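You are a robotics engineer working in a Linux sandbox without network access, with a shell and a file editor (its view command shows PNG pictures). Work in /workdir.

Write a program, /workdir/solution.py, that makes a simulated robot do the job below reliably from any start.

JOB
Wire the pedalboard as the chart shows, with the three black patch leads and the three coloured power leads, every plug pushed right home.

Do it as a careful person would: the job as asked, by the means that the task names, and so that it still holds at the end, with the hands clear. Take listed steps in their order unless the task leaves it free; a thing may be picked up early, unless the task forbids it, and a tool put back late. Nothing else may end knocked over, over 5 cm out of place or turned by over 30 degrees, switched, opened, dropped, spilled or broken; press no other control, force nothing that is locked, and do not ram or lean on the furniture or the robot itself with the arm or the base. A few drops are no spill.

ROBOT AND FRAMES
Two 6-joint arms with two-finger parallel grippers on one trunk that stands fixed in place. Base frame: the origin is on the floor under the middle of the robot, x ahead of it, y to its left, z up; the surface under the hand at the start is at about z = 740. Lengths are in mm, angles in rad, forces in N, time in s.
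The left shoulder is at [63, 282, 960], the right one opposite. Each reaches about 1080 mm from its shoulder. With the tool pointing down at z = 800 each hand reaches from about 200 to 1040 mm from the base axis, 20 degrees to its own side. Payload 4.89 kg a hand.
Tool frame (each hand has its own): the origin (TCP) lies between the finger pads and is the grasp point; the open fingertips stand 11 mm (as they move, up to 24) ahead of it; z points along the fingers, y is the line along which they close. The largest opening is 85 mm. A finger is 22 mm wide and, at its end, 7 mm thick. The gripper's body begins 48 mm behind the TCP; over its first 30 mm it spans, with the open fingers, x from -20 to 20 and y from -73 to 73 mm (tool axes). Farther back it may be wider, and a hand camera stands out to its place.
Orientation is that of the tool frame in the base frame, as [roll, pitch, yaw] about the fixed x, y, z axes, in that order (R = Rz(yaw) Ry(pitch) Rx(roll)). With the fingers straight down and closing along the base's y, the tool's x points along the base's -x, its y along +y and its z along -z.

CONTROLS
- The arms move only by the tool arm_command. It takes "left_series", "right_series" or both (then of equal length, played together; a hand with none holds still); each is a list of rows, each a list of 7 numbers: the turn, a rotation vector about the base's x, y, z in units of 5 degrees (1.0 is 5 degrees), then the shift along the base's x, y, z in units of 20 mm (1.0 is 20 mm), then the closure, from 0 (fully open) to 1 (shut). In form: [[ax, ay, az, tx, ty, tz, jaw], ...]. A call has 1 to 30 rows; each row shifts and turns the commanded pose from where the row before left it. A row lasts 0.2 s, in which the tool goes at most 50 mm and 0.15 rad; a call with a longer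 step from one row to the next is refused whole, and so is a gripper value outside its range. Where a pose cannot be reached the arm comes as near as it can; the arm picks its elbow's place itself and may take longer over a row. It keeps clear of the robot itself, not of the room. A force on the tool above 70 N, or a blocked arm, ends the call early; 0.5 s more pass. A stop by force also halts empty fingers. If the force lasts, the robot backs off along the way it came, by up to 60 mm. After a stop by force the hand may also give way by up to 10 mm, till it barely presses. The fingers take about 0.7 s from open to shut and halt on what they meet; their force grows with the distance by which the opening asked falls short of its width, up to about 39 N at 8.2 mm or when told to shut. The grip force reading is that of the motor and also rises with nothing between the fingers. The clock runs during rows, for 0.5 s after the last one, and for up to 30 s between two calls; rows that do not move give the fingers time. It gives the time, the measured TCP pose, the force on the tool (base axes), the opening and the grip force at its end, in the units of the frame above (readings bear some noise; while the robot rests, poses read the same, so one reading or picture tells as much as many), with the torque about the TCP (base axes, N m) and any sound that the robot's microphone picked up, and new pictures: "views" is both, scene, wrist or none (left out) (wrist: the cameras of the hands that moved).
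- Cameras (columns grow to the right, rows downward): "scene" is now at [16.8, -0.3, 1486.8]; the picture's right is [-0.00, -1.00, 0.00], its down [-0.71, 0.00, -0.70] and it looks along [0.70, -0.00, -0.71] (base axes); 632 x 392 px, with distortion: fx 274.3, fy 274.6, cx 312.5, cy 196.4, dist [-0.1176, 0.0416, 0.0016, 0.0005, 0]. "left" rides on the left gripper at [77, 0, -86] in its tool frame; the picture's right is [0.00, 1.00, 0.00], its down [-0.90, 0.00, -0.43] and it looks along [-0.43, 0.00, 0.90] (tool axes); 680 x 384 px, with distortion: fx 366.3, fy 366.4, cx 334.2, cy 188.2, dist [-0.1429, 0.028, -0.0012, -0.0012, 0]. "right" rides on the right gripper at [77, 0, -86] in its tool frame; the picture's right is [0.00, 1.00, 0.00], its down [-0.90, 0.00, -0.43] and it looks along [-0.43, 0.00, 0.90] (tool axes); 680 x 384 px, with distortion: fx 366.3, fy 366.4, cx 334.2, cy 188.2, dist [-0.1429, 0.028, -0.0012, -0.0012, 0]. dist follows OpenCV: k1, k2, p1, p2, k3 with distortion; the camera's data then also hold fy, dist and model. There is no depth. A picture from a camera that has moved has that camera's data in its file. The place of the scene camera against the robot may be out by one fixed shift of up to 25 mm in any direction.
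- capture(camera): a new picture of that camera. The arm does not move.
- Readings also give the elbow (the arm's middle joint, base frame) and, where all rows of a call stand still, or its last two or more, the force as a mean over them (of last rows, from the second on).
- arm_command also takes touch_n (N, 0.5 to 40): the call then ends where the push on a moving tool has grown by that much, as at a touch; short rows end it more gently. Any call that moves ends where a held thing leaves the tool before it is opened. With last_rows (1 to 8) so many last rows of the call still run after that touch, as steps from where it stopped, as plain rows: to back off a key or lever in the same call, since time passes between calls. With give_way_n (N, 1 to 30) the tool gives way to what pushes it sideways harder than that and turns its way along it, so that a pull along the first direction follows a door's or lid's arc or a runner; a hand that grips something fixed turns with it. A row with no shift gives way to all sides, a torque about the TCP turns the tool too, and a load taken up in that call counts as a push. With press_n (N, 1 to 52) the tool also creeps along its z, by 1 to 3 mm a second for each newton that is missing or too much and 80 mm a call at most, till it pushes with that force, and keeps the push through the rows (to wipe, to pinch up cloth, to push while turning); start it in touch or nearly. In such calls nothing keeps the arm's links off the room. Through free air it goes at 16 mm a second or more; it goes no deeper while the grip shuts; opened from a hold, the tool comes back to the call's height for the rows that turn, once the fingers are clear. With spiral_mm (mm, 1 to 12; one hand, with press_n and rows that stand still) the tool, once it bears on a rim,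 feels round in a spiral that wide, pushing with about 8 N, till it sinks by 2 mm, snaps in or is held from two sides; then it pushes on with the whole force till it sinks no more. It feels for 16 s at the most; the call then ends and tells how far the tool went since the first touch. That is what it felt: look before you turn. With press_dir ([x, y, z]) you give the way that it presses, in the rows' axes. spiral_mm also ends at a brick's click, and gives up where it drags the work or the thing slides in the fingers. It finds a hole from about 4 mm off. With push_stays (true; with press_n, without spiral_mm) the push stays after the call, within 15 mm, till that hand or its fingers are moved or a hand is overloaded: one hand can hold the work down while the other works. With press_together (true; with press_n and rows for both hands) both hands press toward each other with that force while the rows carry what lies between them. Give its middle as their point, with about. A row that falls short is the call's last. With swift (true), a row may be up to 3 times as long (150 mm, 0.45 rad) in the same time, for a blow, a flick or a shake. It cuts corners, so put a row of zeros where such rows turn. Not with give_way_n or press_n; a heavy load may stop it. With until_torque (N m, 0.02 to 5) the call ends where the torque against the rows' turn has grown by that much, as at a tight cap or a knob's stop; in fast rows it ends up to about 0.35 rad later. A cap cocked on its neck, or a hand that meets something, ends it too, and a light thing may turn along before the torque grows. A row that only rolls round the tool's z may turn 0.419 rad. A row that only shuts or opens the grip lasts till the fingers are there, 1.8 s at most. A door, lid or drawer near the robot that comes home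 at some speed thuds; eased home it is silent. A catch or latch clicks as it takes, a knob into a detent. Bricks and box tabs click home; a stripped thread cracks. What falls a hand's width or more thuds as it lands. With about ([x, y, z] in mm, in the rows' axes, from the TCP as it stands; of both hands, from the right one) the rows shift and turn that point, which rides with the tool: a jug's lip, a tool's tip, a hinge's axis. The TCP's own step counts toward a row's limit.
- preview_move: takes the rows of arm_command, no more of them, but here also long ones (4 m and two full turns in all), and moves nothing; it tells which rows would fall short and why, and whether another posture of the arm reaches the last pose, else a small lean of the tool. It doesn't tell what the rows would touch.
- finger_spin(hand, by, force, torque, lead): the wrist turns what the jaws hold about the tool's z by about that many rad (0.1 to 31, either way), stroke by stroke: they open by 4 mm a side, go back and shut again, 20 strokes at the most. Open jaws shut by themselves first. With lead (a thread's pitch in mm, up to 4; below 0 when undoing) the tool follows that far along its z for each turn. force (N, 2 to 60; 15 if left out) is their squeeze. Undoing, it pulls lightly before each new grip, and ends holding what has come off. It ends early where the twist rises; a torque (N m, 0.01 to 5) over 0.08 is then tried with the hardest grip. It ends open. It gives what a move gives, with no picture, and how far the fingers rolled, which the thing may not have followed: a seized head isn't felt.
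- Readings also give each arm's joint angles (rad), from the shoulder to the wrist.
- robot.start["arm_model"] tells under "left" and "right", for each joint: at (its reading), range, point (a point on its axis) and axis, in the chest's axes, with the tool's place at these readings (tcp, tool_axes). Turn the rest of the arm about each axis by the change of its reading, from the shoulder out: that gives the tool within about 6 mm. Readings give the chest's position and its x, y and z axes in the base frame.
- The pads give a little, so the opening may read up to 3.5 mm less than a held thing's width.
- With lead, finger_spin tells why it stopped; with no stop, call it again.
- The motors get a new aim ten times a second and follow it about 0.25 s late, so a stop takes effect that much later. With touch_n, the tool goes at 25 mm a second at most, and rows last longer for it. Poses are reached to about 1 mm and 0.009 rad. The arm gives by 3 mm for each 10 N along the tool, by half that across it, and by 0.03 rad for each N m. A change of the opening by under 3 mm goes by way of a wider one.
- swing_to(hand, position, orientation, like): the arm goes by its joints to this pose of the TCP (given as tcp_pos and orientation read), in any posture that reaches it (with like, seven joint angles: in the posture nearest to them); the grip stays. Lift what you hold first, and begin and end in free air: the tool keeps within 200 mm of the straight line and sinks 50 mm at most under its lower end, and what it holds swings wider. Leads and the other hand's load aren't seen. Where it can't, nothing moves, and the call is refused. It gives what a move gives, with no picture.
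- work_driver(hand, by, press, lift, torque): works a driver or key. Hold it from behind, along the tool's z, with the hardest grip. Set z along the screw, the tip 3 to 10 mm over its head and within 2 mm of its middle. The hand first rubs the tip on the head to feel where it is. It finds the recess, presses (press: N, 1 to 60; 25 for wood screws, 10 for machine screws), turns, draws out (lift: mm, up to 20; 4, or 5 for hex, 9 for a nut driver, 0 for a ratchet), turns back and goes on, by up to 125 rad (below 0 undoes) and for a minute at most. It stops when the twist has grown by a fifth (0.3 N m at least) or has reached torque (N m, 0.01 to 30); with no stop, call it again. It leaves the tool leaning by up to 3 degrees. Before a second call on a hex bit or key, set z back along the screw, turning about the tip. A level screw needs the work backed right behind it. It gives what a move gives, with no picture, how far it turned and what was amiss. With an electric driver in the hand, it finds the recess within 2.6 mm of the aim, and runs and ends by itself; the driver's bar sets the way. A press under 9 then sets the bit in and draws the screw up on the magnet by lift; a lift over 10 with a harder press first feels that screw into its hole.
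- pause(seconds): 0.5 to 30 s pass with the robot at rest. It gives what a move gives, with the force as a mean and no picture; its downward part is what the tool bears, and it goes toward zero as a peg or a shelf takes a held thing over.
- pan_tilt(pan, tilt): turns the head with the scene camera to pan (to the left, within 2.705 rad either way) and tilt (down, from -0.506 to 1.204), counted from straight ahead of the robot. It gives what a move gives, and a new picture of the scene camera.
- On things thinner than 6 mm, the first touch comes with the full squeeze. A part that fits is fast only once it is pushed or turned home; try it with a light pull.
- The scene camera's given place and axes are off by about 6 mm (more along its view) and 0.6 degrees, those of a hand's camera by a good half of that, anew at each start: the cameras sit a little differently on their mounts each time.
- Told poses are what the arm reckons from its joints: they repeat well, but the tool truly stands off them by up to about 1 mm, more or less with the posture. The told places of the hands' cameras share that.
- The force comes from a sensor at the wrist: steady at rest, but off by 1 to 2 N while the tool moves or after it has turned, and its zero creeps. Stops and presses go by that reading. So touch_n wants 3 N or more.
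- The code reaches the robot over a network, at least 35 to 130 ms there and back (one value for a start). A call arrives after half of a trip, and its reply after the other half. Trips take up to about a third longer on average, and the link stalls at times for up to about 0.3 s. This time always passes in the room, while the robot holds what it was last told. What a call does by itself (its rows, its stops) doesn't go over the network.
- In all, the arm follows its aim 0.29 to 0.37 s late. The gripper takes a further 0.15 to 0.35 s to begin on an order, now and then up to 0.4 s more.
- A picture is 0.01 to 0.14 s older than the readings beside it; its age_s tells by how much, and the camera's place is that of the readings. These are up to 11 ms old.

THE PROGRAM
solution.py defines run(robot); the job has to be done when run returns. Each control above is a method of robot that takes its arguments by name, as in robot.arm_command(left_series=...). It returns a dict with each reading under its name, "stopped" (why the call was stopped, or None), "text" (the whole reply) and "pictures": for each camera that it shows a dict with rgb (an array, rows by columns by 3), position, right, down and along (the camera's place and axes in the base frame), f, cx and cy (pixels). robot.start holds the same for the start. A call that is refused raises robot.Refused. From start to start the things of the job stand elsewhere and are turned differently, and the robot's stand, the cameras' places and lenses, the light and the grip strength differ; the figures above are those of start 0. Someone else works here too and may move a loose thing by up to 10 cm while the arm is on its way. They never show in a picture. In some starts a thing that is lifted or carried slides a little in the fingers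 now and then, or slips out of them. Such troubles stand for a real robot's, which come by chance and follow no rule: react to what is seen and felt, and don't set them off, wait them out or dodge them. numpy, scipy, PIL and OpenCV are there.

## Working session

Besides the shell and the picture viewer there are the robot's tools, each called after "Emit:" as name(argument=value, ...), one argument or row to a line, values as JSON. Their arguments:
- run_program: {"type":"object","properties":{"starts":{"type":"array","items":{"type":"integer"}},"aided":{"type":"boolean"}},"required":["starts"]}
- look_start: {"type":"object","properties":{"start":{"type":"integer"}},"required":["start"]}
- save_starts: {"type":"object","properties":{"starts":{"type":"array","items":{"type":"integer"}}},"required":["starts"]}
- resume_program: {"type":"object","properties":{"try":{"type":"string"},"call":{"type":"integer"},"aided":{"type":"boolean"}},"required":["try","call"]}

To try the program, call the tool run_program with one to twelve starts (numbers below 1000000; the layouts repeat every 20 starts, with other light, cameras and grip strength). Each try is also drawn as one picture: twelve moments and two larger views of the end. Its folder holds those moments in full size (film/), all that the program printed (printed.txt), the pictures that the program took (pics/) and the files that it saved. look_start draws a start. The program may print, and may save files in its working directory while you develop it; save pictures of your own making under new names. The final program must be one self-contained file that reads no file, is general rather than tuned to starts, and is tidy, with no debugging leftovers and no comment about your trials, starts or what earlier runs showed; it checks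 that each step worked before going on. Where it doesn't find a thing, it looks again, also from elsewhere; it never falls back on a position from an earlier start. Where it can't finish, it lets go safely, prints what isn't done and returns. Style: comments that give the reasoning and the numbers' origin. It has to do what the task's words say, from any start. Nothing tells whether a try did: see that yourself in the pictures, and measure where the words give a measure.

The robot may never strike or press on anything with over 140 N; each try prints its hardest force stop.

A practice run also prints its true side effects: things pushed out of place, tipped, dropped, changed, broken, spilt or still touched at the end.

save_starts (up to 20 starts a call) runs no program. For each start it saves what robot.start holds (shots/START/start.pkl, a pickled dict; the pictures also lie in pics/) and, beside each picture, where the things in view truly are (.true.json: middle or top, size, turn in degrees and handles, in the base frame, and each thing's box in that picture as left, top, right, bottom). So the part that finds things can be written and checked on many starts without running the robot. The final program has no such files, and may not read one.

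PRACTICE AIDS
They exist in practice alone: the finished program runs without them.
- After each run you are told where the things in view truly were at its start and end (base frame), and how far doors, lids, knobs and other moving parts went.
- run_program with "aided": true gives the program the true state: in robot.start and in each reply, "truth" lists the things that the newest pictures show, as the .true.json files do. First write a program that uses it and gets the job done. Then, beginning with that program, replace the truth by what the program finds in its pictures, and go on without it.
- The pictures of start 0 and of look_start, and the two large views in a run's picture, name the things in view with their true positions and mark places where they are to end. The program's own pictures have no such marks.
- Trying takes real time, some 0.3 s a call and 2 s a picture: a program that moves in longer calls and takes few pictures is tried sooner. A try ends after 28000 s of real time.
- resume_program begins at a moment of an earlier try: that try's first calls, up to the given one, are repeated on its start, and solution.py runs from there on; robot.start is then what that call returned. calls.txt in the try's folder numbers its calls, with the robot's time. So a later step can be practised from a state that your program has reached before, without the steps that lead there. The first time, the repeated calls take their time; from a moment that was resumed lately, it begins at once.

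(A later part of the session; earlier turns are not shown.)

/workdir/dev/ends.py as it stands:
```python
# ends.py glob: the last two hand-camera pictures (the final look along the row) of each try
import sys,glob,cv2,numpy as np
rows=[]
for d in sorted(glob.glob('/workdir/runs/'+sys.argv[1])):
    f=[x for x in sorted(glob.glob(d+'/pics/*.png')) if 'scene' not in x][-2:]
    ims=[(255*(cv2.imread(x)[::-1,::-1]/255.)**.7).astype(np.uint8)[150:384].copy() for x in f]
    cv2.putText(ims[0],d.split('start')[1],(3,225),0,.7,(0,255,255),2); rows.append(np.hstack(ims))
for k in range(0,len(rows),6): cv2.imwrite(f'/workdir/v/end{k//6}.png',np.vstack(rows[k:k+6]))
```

Emit:
run_program(
  starts=[620,622,624,628,631,633,635,638],
)

```text
start 620: the program ran to its end; ended at 1037 s after 360 calls; force stops 0; side effects: none; picture: runs/046_start620/film.png
truly, at the start (base frame, mm): black patch lead middle [737.0, 255.0, 744.0]; patch plug middle [830.0, 273.0, 746.0], turned -90.0 degrees; patch plug middle [830.0, 239.0, 746.0], turned -89.0 degrees; black patch lead middle [735.0, 335.0, 744.0]; patch plug middle [829.0, 343.0, 746.0], turned -96.0 degrees; patch plug middle [826.0, 309.0, 746.0], turned -95.0 degrees; black patch lead middle [841.0, 367.0, 744.0]; patch plug middle [932.0, 383.0, 746.0], turned -86.0 degrees; patch plug middle [934.0, 350.0, 746.0], turned -85.0 degrees; green power lead middle [664.0, -316.0, 743.0]; green power plug middle [750.0, -292.0, 745.0], turned -85.0 degrees; green power plug middle [753.0, -325.0, 745.0], turned -85.0 degrees; blue power lead middle [851.0, -383.0, 742.0]; blue power plug middle [966.0, -352.0, 745.0], turned -83.0 degrees; blue power plug middle [970.0, -386.0, 745.0], turned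 -83.0 degrees; orange power lead middle [780.0, -434.0, 742.0]
truly, at the end (base frame, mm): black patch lead middle [687.0, 112.0, 771.0]; patch plug middle [773.0, 81.0, 783.0], turned -94.0 degrees; patch plug middle [775.0, 126.0, 783.0], turned -93.0 degrees; black patch lead middle [670.0, -103.0, 774.0]; patch plug middle [763.0, -84.0, 783.0], turned -93.0 degrees; patch plug middle [761.0, -131.0, 783.0], turned -93.0 degrees; black patch lead middle [678.0, 9.0, 771.0]; patch plug middle [769.0, 21.0, 783.0], turned -93.0 degrees; patch plug middle [767.0, -24.0, 783.0], turned -93.0 degrees; green power lead middle [672.0, -103.0, 778.0]; green power plug middle [754.0, -162.0, 783.0], turned 86.0 degrees; green power plug middle [760.0, -54.0, 783.0], turned 87.0 degrees; blue power lead middle [662.0, -61.0, 767.0]; blue power plug middle [766.0, 51.0, 783.0], turned -93.0 degrees; blue power plug middle [752.0, -192.0, 783.0], turned -94.0 degrees; orange power lead middle [655.0, -28.0, 764.0]
All twelve plugs are home.

start 622: the program ran to its end; ended at 1023 s after 359 calls; force stops 0; side effects: none; picture: runs/046_start622/film.png
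truly, at the start (base frame, mm): black patch lead middle [675.0, 247.0, 744.0]; patch plug middle [763.0, 279.0, 746.0], turned -80.0 degrees; patch plug middle [769.0, 245.0, 746.0], turned -80.0 degrees; black patch lead middle [633.0, 330.0, 744.0]; patch plug middle [725.0, 347.0, 746.0], turned -90.0 degrees; patch plug middle [725.0, 313.0, 746.0], turned -90.0 degrees; black patch lead middle [720.0, 415.0, 744.0]; patch plug middle [813.0, 430.0, 746.0], turned -92.0 degrees; patch plug middle [812.0, 396.0, 746.0], turned -91.0 degrees; green power lead middle [619.0, -291.0, 743.0]; green power plug middle [707.0, -310.0, 745.0], turned -113.0 degrees; green power plug middle [693.0, -342.0, 745.0], turned -113.0 degrees; blue power lead middle [720.0, -369.0, 742.0]; blue power plug middle [838.0, -341.0, 745.0], turned -91.0 degrees; blue power plug middle [837.0, -375.0, 745.0], turned -91.0 degrees; orange power lead middle [622.0, -468.0, 742.0]
truly, at the end (base frame, mm): black patch lead middle [605.0, 120.0, 771.0]; patch plug middle [687.0, 81.0, 783.0], turned -99.0 degrees; patch plug middle [694.0, 126.0, 783.0], turned -99.0 degrees; black patch lead middle [583.0, 13.0, 773.0]; patch plug middle [678.0, 22.0, 783.0], turned -99.0 degrees; patch plug middle [671.0, -22.0, 783.0], turned -99.0 degrees; black patch lead middle [567.0, -92.0, 774.0]; patch plug middle [661.0, -82.0, 783.0], turned -99.0 degrees; patch plug middle [654.0, -128.0, 783.0], turned -99.0 degrees; green power lead middle [569.0, -91.0, 777.0]; green power plug middle [644.0, -159.0, 783.0], turned 81.0 degrees; green power plug middle [661.0, -51.0, 783.0], turned 81.0 degrees; blue power lead middle [566.0, -51.0, 768.0]; blue power plug middle [677.0, 52.0, 783.0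], turned -99.0 degrees; blue power plug middle [639.0, -189.0, 783.0], turned -99.0 degrees; orange power lead middle [558.0, -18.0, 763.0]
All twelve plugs are home.

start 624: the program ran to its end; ended at 899 s after 326 calls; force stops 0; side effects: none; picture: runs/046_start624/film.png
truly, at the start (base frame, mm): black patch lead middle [539.0, 227.0, 744.0]; patch plug middle [625.0, 266.0, 746.0], turned -76.0 degrees; patch plug middle [633.0, 233.0, 746.0], turned -76.0 degrees; black patch lead middle [768.0, 364.0, 744.0]; patch plug middle [862.0, 365.0, 746.0], turned -100.0 degrees; patch plug middle [856.0, 332.0, 746.0], turned -100.0 degrees; black patch lead middle [739.0, 499.0, 744.0]; patch plug middle [821.0, 546.0, 746.0], turned -71.0 degrees; patch plug middle [832.0, 513.0, 746.0], turned -71.0 degrees; green power lead middle [570.0, -162.0, 743.0]; green power plug middle [659.0, -161.0, 745.0], turned -100.0 degrees; green power plug middle [653.0, -195.0, 745.0], turned -100.0 degrees; blue power lead middle [678.0, -230.0, 742.0]; blue power plug middle [797.0, -241.0, 745.0], turned -103.0 degrees; blue power plug middle [789.0, -274.0, 745.0], turned -103.0 degrees; orange power lead middle [803.0, -345.0, 742.0]
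truly, at the end (base frame, mm): black patch lead middle [619.0, -31.0, 775.0]; patch plug middle [711.0, -8.0, 783.0], turned -91.0 degrees; patch plug middle [710.0, -55.0, 783.0], turned -91.0 degrees; black patch lead middle [628.0, 185.0, 771.0]; patch plug middle [715.0, 157.0, 783.0], turned -92.0 degrees; patch plug middle [715.0, 202.0, 783.0], turned -91.0 degrees; black patch lead middle [621.0, 75.0, 772.0]; patch plug middle [713.0, 97.0, 783.0], turned -91.0 degrees; patch plug middle [712.0, 52.0, 783.0], turned -91.0 degrees; green power lead middle [623.0, -31.0, 765.0]; green power plug middle [706.0, 22.0, 783.0], turned -91.0 degrees; green power plug middle [704.0, -87.0, 783.0], turned -92.0 degrees; blue power lead middle [607.0, 7.0, 768.0]; blue power plug middle [709.0, 127.0, 783.0], turned -90.0 degrees; blue power plug middle [704.0, -117.0, 783.0], turned -91.0 degrees; orange power lead middle [601.0, 43.0, 764.0]
All twelve plugs are home.

start 628: the program ran to its end; ended at 1011 s after 355 calls; force stops 0; side effects: none; picture: runs/046_start628/film.png
truly, at the start (base frame, mm): black patch lead middle [608.0, 317.0, 744.0]; patch plug middle [701.0, 332.0, 746.0], turned -91.0 degrees; patch plug middle [700.0, 298.0, 746.0], turned -91.0 degrees; black patch lead middle [510.0, 380.0, 744.0]; patch plug middle [604.0, 390.0, 746.0], turned -94.0 degrees; patch plug middle [601.0, 356.0, 746.0], turned -94.0 degrees; black patch lead middle [695.0, 366.0, 744.0]; patch plug middle [768.0, 422.0, 746.0], turned -57.0 degrees; patch plug middle [787.0, 393.0, 746.0], turned -56.0 degrees; green power lead middle [565.0, -264.0, 743.0]; green power plug middle [655.0, -264.0, 745.0], turned -101.0 degrees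; green power plug middle [648.0, -297.0, 745.0], turned -100.0 degrees; blue power lead middle [606.0, -363.0, 742.0]; blue power plug middle [720.0, -326.0, 745.0], turned -80.0 degrees; blue power plug middle [726.0, -359.0, 745.0], turned -80.0 degrees; orange power lead middle [798.0, -251.0, 743.0]
truly, at the end (base frame, mm): black patch lead middle [553.0, 160.0, 772.0]; patch plug middle [636.0, 121.0, 783.0], turned -99.0 degrees; patch plug middle [642.0, 165.0, 783.0], turned -98.0 degrees; black patch lead middle [516.0, -51.0, 772.0]; patch plug middle [610.0, -42.0, 783.0], turned -99.0 degrees; patch plug middle [603.0, -88.0, 783.0], turned -99.0 degrees; black patch lead middle [535.0, 61.0, 770.0]; patch plug middle [626.0, 62.0, 783.0], turned -99.0 degrees; patch plug middle [619.0, 17.0, 783.0], turned -99.0 degrees; green power lead middle [519.0, -52.0, 772.0]; green power plug middle [593.0, -119.0, 783.0], turned 81.0 degrees; green power plug middle [610.0, -12.0, 783.0], turned 82.0 degrees; blue power lead middle [511.0, -14.0, 765.0]; blue power plug middle [626.0, 92.0, 783.0], turned -98.0 degrees; blue power plug middle [588.0, -149.0, 783.0], turned -99.0 degrees; orange power lead middle [533.0, -11.0, 779.0]
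All twelve plugs are home.

start 631: the program ran to its end; ended at 922 s after 334 calls; force stops 0; side effects: none; picture: runs/046_start631/film.png
truly, at the start (base frame, mm): black patch lead middle [580.0, 275.0, 744.0]; patch plug middle [663.0, 319.0, 746.0], turned -73.0 degrees; patch plug middle [673.0, 286.0, 746.0], turned -73.0 degrees; black patch lead middle [760.0, 462.0, 744.0]; patch plug middle [846.0, 424.0, 746.0], turned -124.0 degrees; patch plug middle [827.0, 396.0, 746.0], turned -124.0 degrees; black patch lead middle [535.0, 424.0, 744.0]; patch plug middle [609.0, 482.0, 746.0], turned -62.0 degrees; patch plug middle [625.0, 452.0, 746.0], turned -62.0 degrees; green power lead middle [557.0, -238.0, 743.0]; green power plug middle [646.0, -233.0, 745.0], turned -97.0 degrees; green power plug middle [642.0, -266.0, 745.0], turned -97.0 degrees; blue power lead middle [728.0, -330.0, 742.0]; blue power plug middle [843.0, -299.0, 745.0], turned -83.0 degrees; blue power plug middle [847.0, -333.0, 745.0], turned -83.0 degrees; orange power lead middle [633.0, -370.0, 742.0]
truly, at the end (base frame, mm): black patch lead middle [600.0, 134.0, 771.0]; patch plug middle [687.0, 109.0, 783.0], turned -90.0 degrees; patch plug middle [686.0, 154.0, 783.0], turned -89.0 degrees; black patch lead middle [596.0, 24.0, 774.0]; patch plug middle [687.0, 49.0, 783.0], turned -90.0 degrees; patch plug middle [688.0, 4.0, 783.0], turned -89.0 degrees; black patch lead middle [597.0, -82.0, 775.0]; patch plug middle [688.0, -56.0, 783.0], turned -89.0 degrees; patch plug middle [689.0, -103.0, 783.0], turned -89.0 degrees; green power lead middle [601.0, -83.0, 768.0]; green power plug middle [683.0, -26.0, 783.0], turned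 -89.0 degrees; green power plug middle [684.0, -135.0, 783.0], turned -90.0 degrees; blue power lead middle [612.0, -40.0, 782.0]; blue power plug middle [682.0, 79.0, 783.0], turned -88.0 degrees; blue power plug middle [684.0, -165.0, 783.0], turned 90.0 degrees; orange power lead middle [579.0, -8.0, 762.0]
All twelve plugs are home.

start 633: the program ran to its end; ended at 1054 s after 363 calls; force stops 0; side effects: none; picture: runs/046_start633/film.png
truly, at the start (base frame, mm): black patch lead middle [496.0, 298.0, 744.0]; patch plug middle [586.0, 326.0, 746.0], turned -83.0 degrees; patch plug middle [590.0, 292.0, 746.0], turned -83.0 degrees; black patch lead middle [612.0, 365.0, 744.0]; patch plug middle [701.0, 336.0, 746.0], turned -119.0 degrees; patch plug middle [685.0, 306.0, 746.0], turned -119.0 degrees; black patch lead middle [608.0, 524.0, 744.0]; patch plug middle [701.0, 509.0, 746.0], turned -109.0 degrees; patch plug middle [690.0, 477.0, 746.0], turned -109.0 degrees; green power lead middle [671.0, -296.0, 742.0]; green power plug middle [745.0, -262.0, 745.0], turned -60.0 degrees; green power plug middle [762.0, -291.0, 745.0], turned -60.0 degrees; blue power lead middle [516.0, -357.0, 742.0]; blue power plug middle [630.0, -321.0, 745.0], turned -81.0 degrees; blue power plug middle [635.0, -355.0, 745.0], turned -81.0 degrees; orange power lead middle [634.0, -402.0, 742.0]
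truly, at the end (base frame, mm): black patch lead middle [457.0, 156.0, 771.0]; patch plug middle [544.0, 130.0, 783.0], turned -91.0 degrees; patch plug middle [544.0, 175.0, 783.0], turned -90.0 degrees; black patch lead middle [457.0, 51.0, 770.0]; patch plug middle [543.0, 25.0, 783.0], turned -91.0 degrees; patch plug middle [543.0, 70.0, 783.0], turned -90.0 degrees; black patch lead middle [451.0, -60.0, 775.0]; patch plug middle [543.0, -35.0, 783.0], turned -90.0 degrees; patch plug middle [543.0, -82.0, 783.0], turned -90.0 degrees; green power lead middle [458.0, -50.0, 764.0]; green power plug middle [538.0, -5.0, 783.0], turned -90.0 degrees; green power plug middle [537.0, -114.0, 783.0], turned -90.0 degrees; blue power lead middle [440.0, -21.0, 765.0]; blue power plug middle [538.0, 100.0, 783.0], turned -90.0 degrees; blue power plug middle [537.0, -144.0, 783.0], turned -91.0 degrees; orange power lead middle [432.0, 13.0, 764.0]
All twelve plugs are home.

start 635: the program ran to its end; ended at 960 s after 348 calls; force stops 0; side effects: none; picture: runs/046_start635/film.png
truly, at the start (base frame, mm): black patch lead middle [664.0, 259.0, 744.0]; patch plug middle [758.0, 268.0, 746.0], turned -95.0 degrees; patch plug middle [755.0, 234.0, 746.0], turned -95.0 degrees; black patch lead middle [809.0, 361.0, 748.0]; patch plug middle [903.0, 369.0, 746.0], turned -97.0 degrees; patch plug middle [899.0, 335.0, 746.0], turned -97.0 degrees; black patch lead middle [702.0, 322.0, 744.0]; patch plug middle [791.0, 351.0, 746.0], turned -83.0 degrees; patch plug middle [796.0, 317.0, 746.0], turned -83.0 degrees; green power lead middle [698.0, -283.0, 743.0]; green power plug middle [782.0, -316.0, 745.0], turned -123.0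 degrees; green power plug middle [763.0, -345.0, 745.0], turned -123.0 degrees; blue power lead middle [771.0, -433.0, 742.0]; blue power plug middle [872.0, -369.0, 745.0], turned -66.0 degrees; blue power plug middle [886.0, -400.0, 745.0], turned -66.0 degrees; orange power lead middle [818.0, -521.0, 742.0]
truly, at the end (base frame, mm): black patch lead middle [607.0, 70.0, 771.0]; patch plug middle [696.0, 53.0, 783.0], turned -84.0 degrees; patch plug middle [691.0, 98.0, 783.0], turned -83.0 degrees; black patch lead middle [614.0, -42.0, 776.0]; patch plug middle [703.0, -6.0, 783.0], turned -84.0 degrees; patch plug middle [708.0, -51.0, 783.0], turned -83.0 degrees; black patch lead middle [630.0, -142.0, 764.0]; patch plug middle [715.0, -111.0, 783.0], turned -84.0 degrees; patch plug middle [720.0, -157.0, 783.0], turned -83.0 degrees; green power lead middle [631.0, -145.0, 766.0]; green power plug middle [706.0, -81.0, 783.0], turned -83.0 degrees; green power plug middle [719.0, -190.0, 783.0], turned -84.0 degrees; blue power lead middle [610.0, -111.0, 773.0]; blue power plug middle [694.0, 23.0, 783.0], turned -83.0 degrees; blue power plug middle [722.0, -219.0, 783.0], turned -84.0 degrees; orange power lead middle [599.0, -75.0, 765.0]
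All twelve plugs are home.

start 638: the program ran to its end; ended at 965 s after 338 calls; force stops 0; side effects: none; picture: runs/046_start638/film.png
truly, at the start (base frame, mm): black patch lead middle [528.0, 262.0, 744.0]; patch plug middle [622.0, 265.0, 746.0], turned -99.0 degrees; patch plug middle [617.0, 232.0, 746.0], turned -99.0 degrees; black patch lead middle [630.0, 322.0, 744.0]; patch plug middle [724.0, 323.0, 746.0], turned -100.0 degrees; patch plug middle [718.0, 289.0, 746.0], turned -100.0 degrees; black patch lead middle [630.0, 438.0, 744.0]; patch plug middle [723.0, 425.0, 746.0], turned -108.0 degrees; patch plug middle [713.0, 393.0, 746.0], turned -108.0 degrees; green power lead middle [725.0, -311.0, 743.0]; green power plug middle [809.0, -281.0, 745.0], turned -82.0 degrees; green power plug middle [814.0, -315.0, 745.0], turned -82.0 degrees; blue power lead middle [597.0, -382.0, 742.0]; blue power plug middle [710.0, -344.0, 745.0], turned -80.0 degrees; blue power plug middle [716.0, -377.0, 745.0], turned -80.0 degrees; orange power lead middle [757.0, -473.0, 742.0]
truly, at the end (base frame, mm): black patch lead middle [493.0, 70.0, 771.0]; patch plug middle [582.0, 53.0, 783.0], turned -84.0 degrees; patch plug middle [577.0, 98.0, 783.0], turned -83.0 degrees; black patch lead middle [510.0, -145.0, 775.0]; patch plug middle [599.0, -111.0, 783.0], turned -84.0 degrees; patch plug middle [604.0, -157.0, 783.0], turned -84.0 degrees; black patch lead middle [500.0, -40.0, 772.0]; patch plug middle [588.0, -6.0, 783.0], turned -84.0 degrees; patch plug middle [593.0, -51.0, 783.0], turned -84.0 degrees; green power lead middle [516.0, -146.0, 763.0]; green power plug middle [591.0, -82.0, 783.0],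 turned -84.0 degrees; green power plug middle [602.0, -190.0, 783.0], turned -84.0 degrees; blue power lead middle [494.0, -109.0, 769.0]; blue power plug middle [580.0, 23.0, 783.0], turned -84.0 degrees; blue power plug middle [606.0, -220.0, 783.0], turned -84.0 degrees; orange power lead middle [485.0, -74.0, 763.0]
All twelve plugs are home.
```

```bash
cd /workdir && for d in runs/045_* runs/046_*; do echo "== $d"; cat $d/printed.txt; done; python3 dev/ends.py '046_*'; cmp solution.py final_v11.py && echo same
```

```text
== runs/045_start601
POWER CHORUS: the fingers shut on nothing
CHORUS 9V: something keeps the fingers from closing round the plug
All twelve plugs are home.
== runs/045_start605
All twelve plugs are home.
== runs/045_start606
POWER ECHO: something keeps the fingers from closing round the plug
All twelve plugs are home.
== runs/045_start607
ECHO IN: something keeps the fingers from closing round the plug
All twelve plugs are home.
== runs/045_start609
CHORUS 9V: the plug doesn't go in
All twelve plugs are home.
== runs/045_start610
All twelve plugs are home.
== runs/045_start612
POWER CHORUS: something keeps the fingers from closing round the plug
All twelve plugs are home.
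== runs/045_start616
POWER ECHO: something keeps the fingers from closing round the plug
POWER CHORUS: something keeps the fingers from closing round the plug
POWER CHORUS: something keeps the fingers from closing round the plug
All twelve plugs are home.
== runs/045_start617
POWER CHORUS: the fingers shut on nothing
All twelve plugs are home.
== runs/045_start619
All twelve plugs are home.
== runs/045_start700214
All twelve plugs are home.
== runs/045_start850003
All twelve plugs are home.
== runs/046_start620
All twelve plugs are home.
== runs/046_start622
All twelve plugs are home.
== runs/046_start624
All twelve plugs are home.
== runs/046_start628
All twelve plugs are home.
== runs/046_start631
All twelve plugs are home.
== runs/046_start633
All twelve plugs are home.
== runs/046_start635
All twelve plugs are home.
== runs/046_start638
All twelve plugs are home.
same
```

View /workdir/v/end0.png

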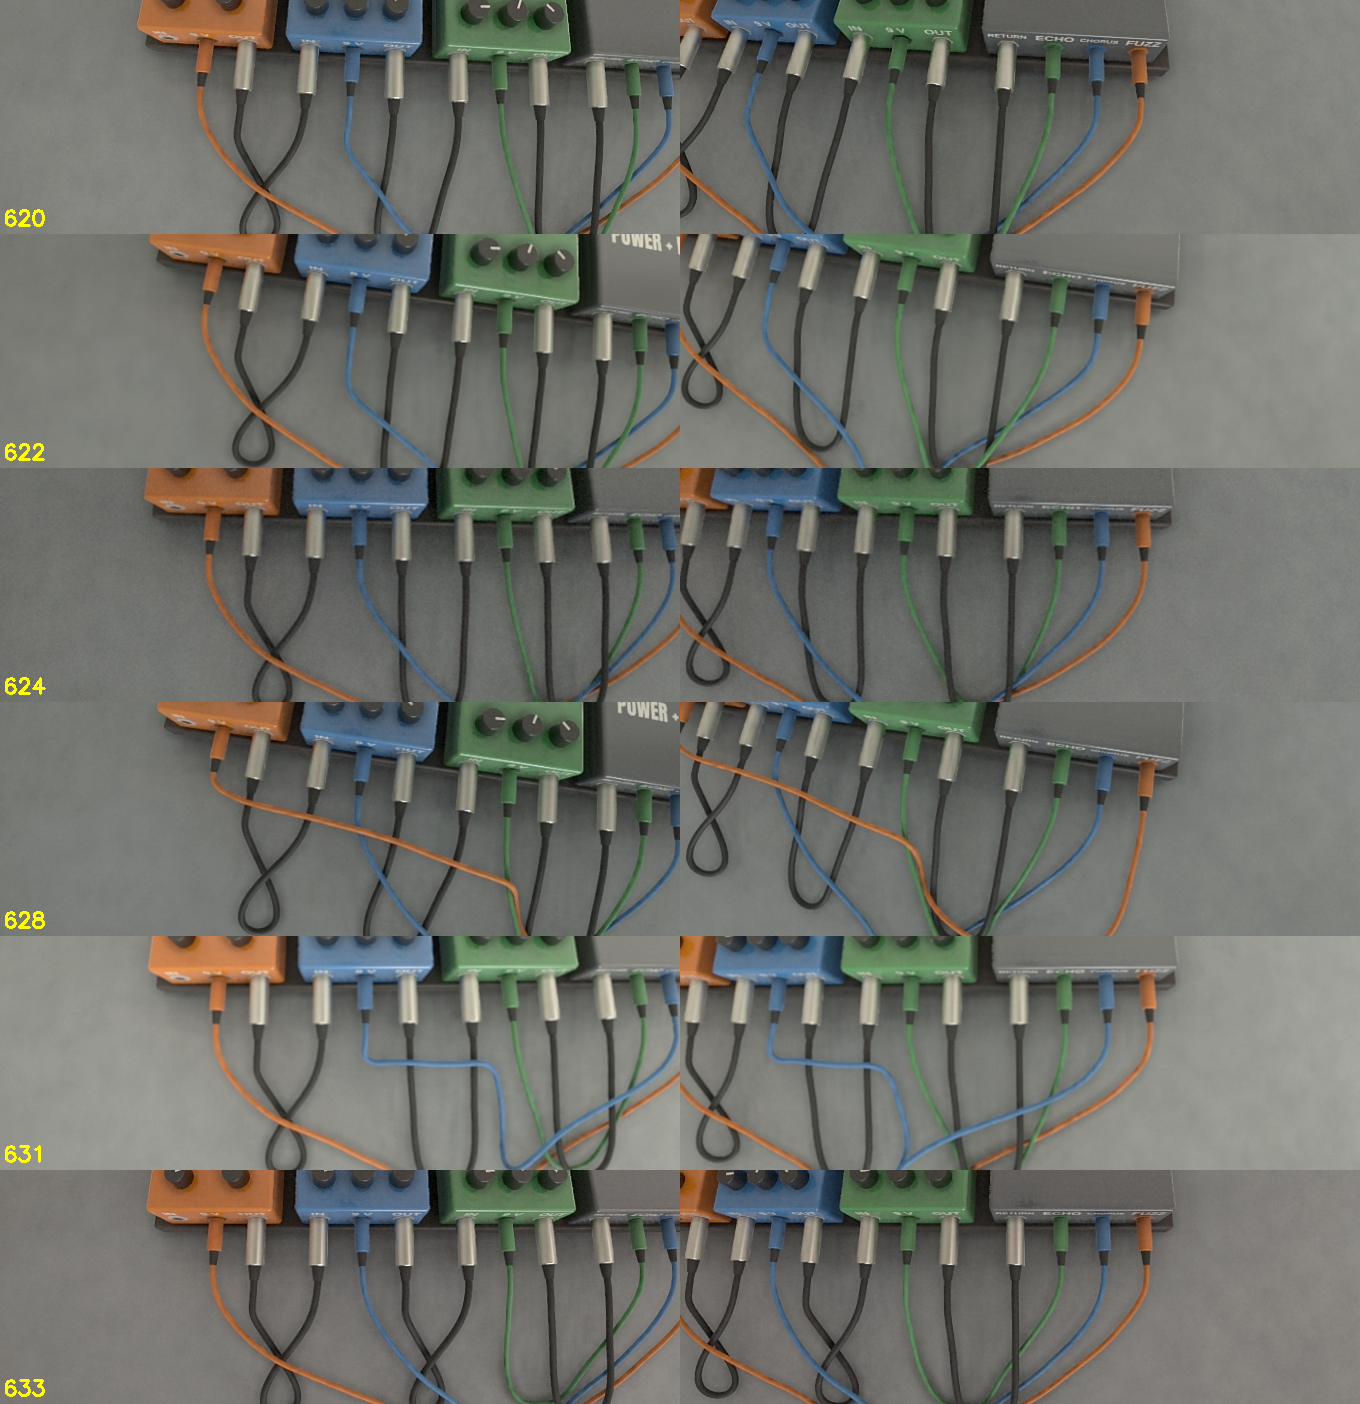

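View /workdir/v/end1.png

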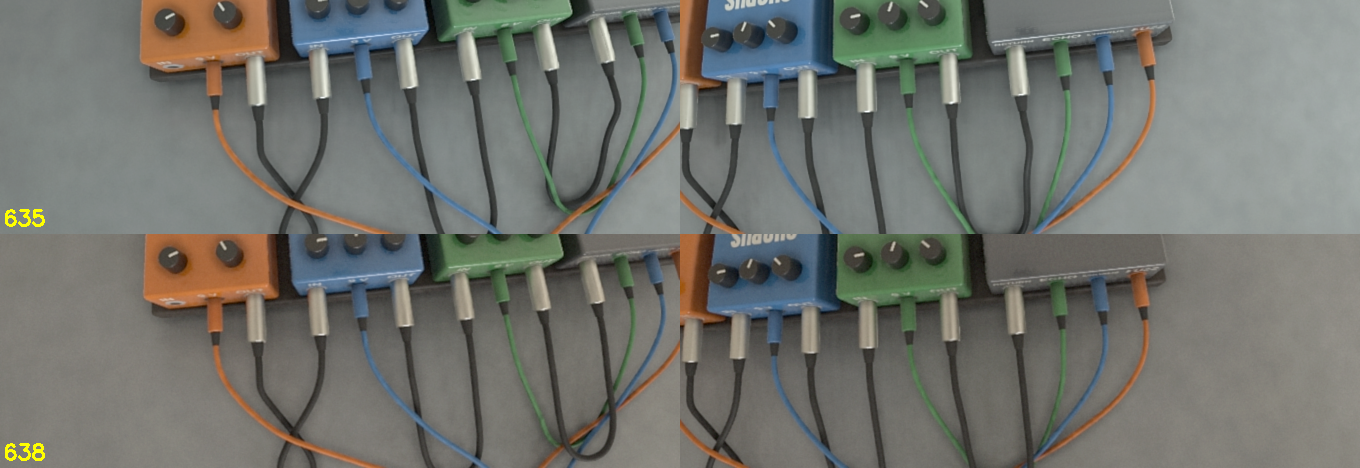

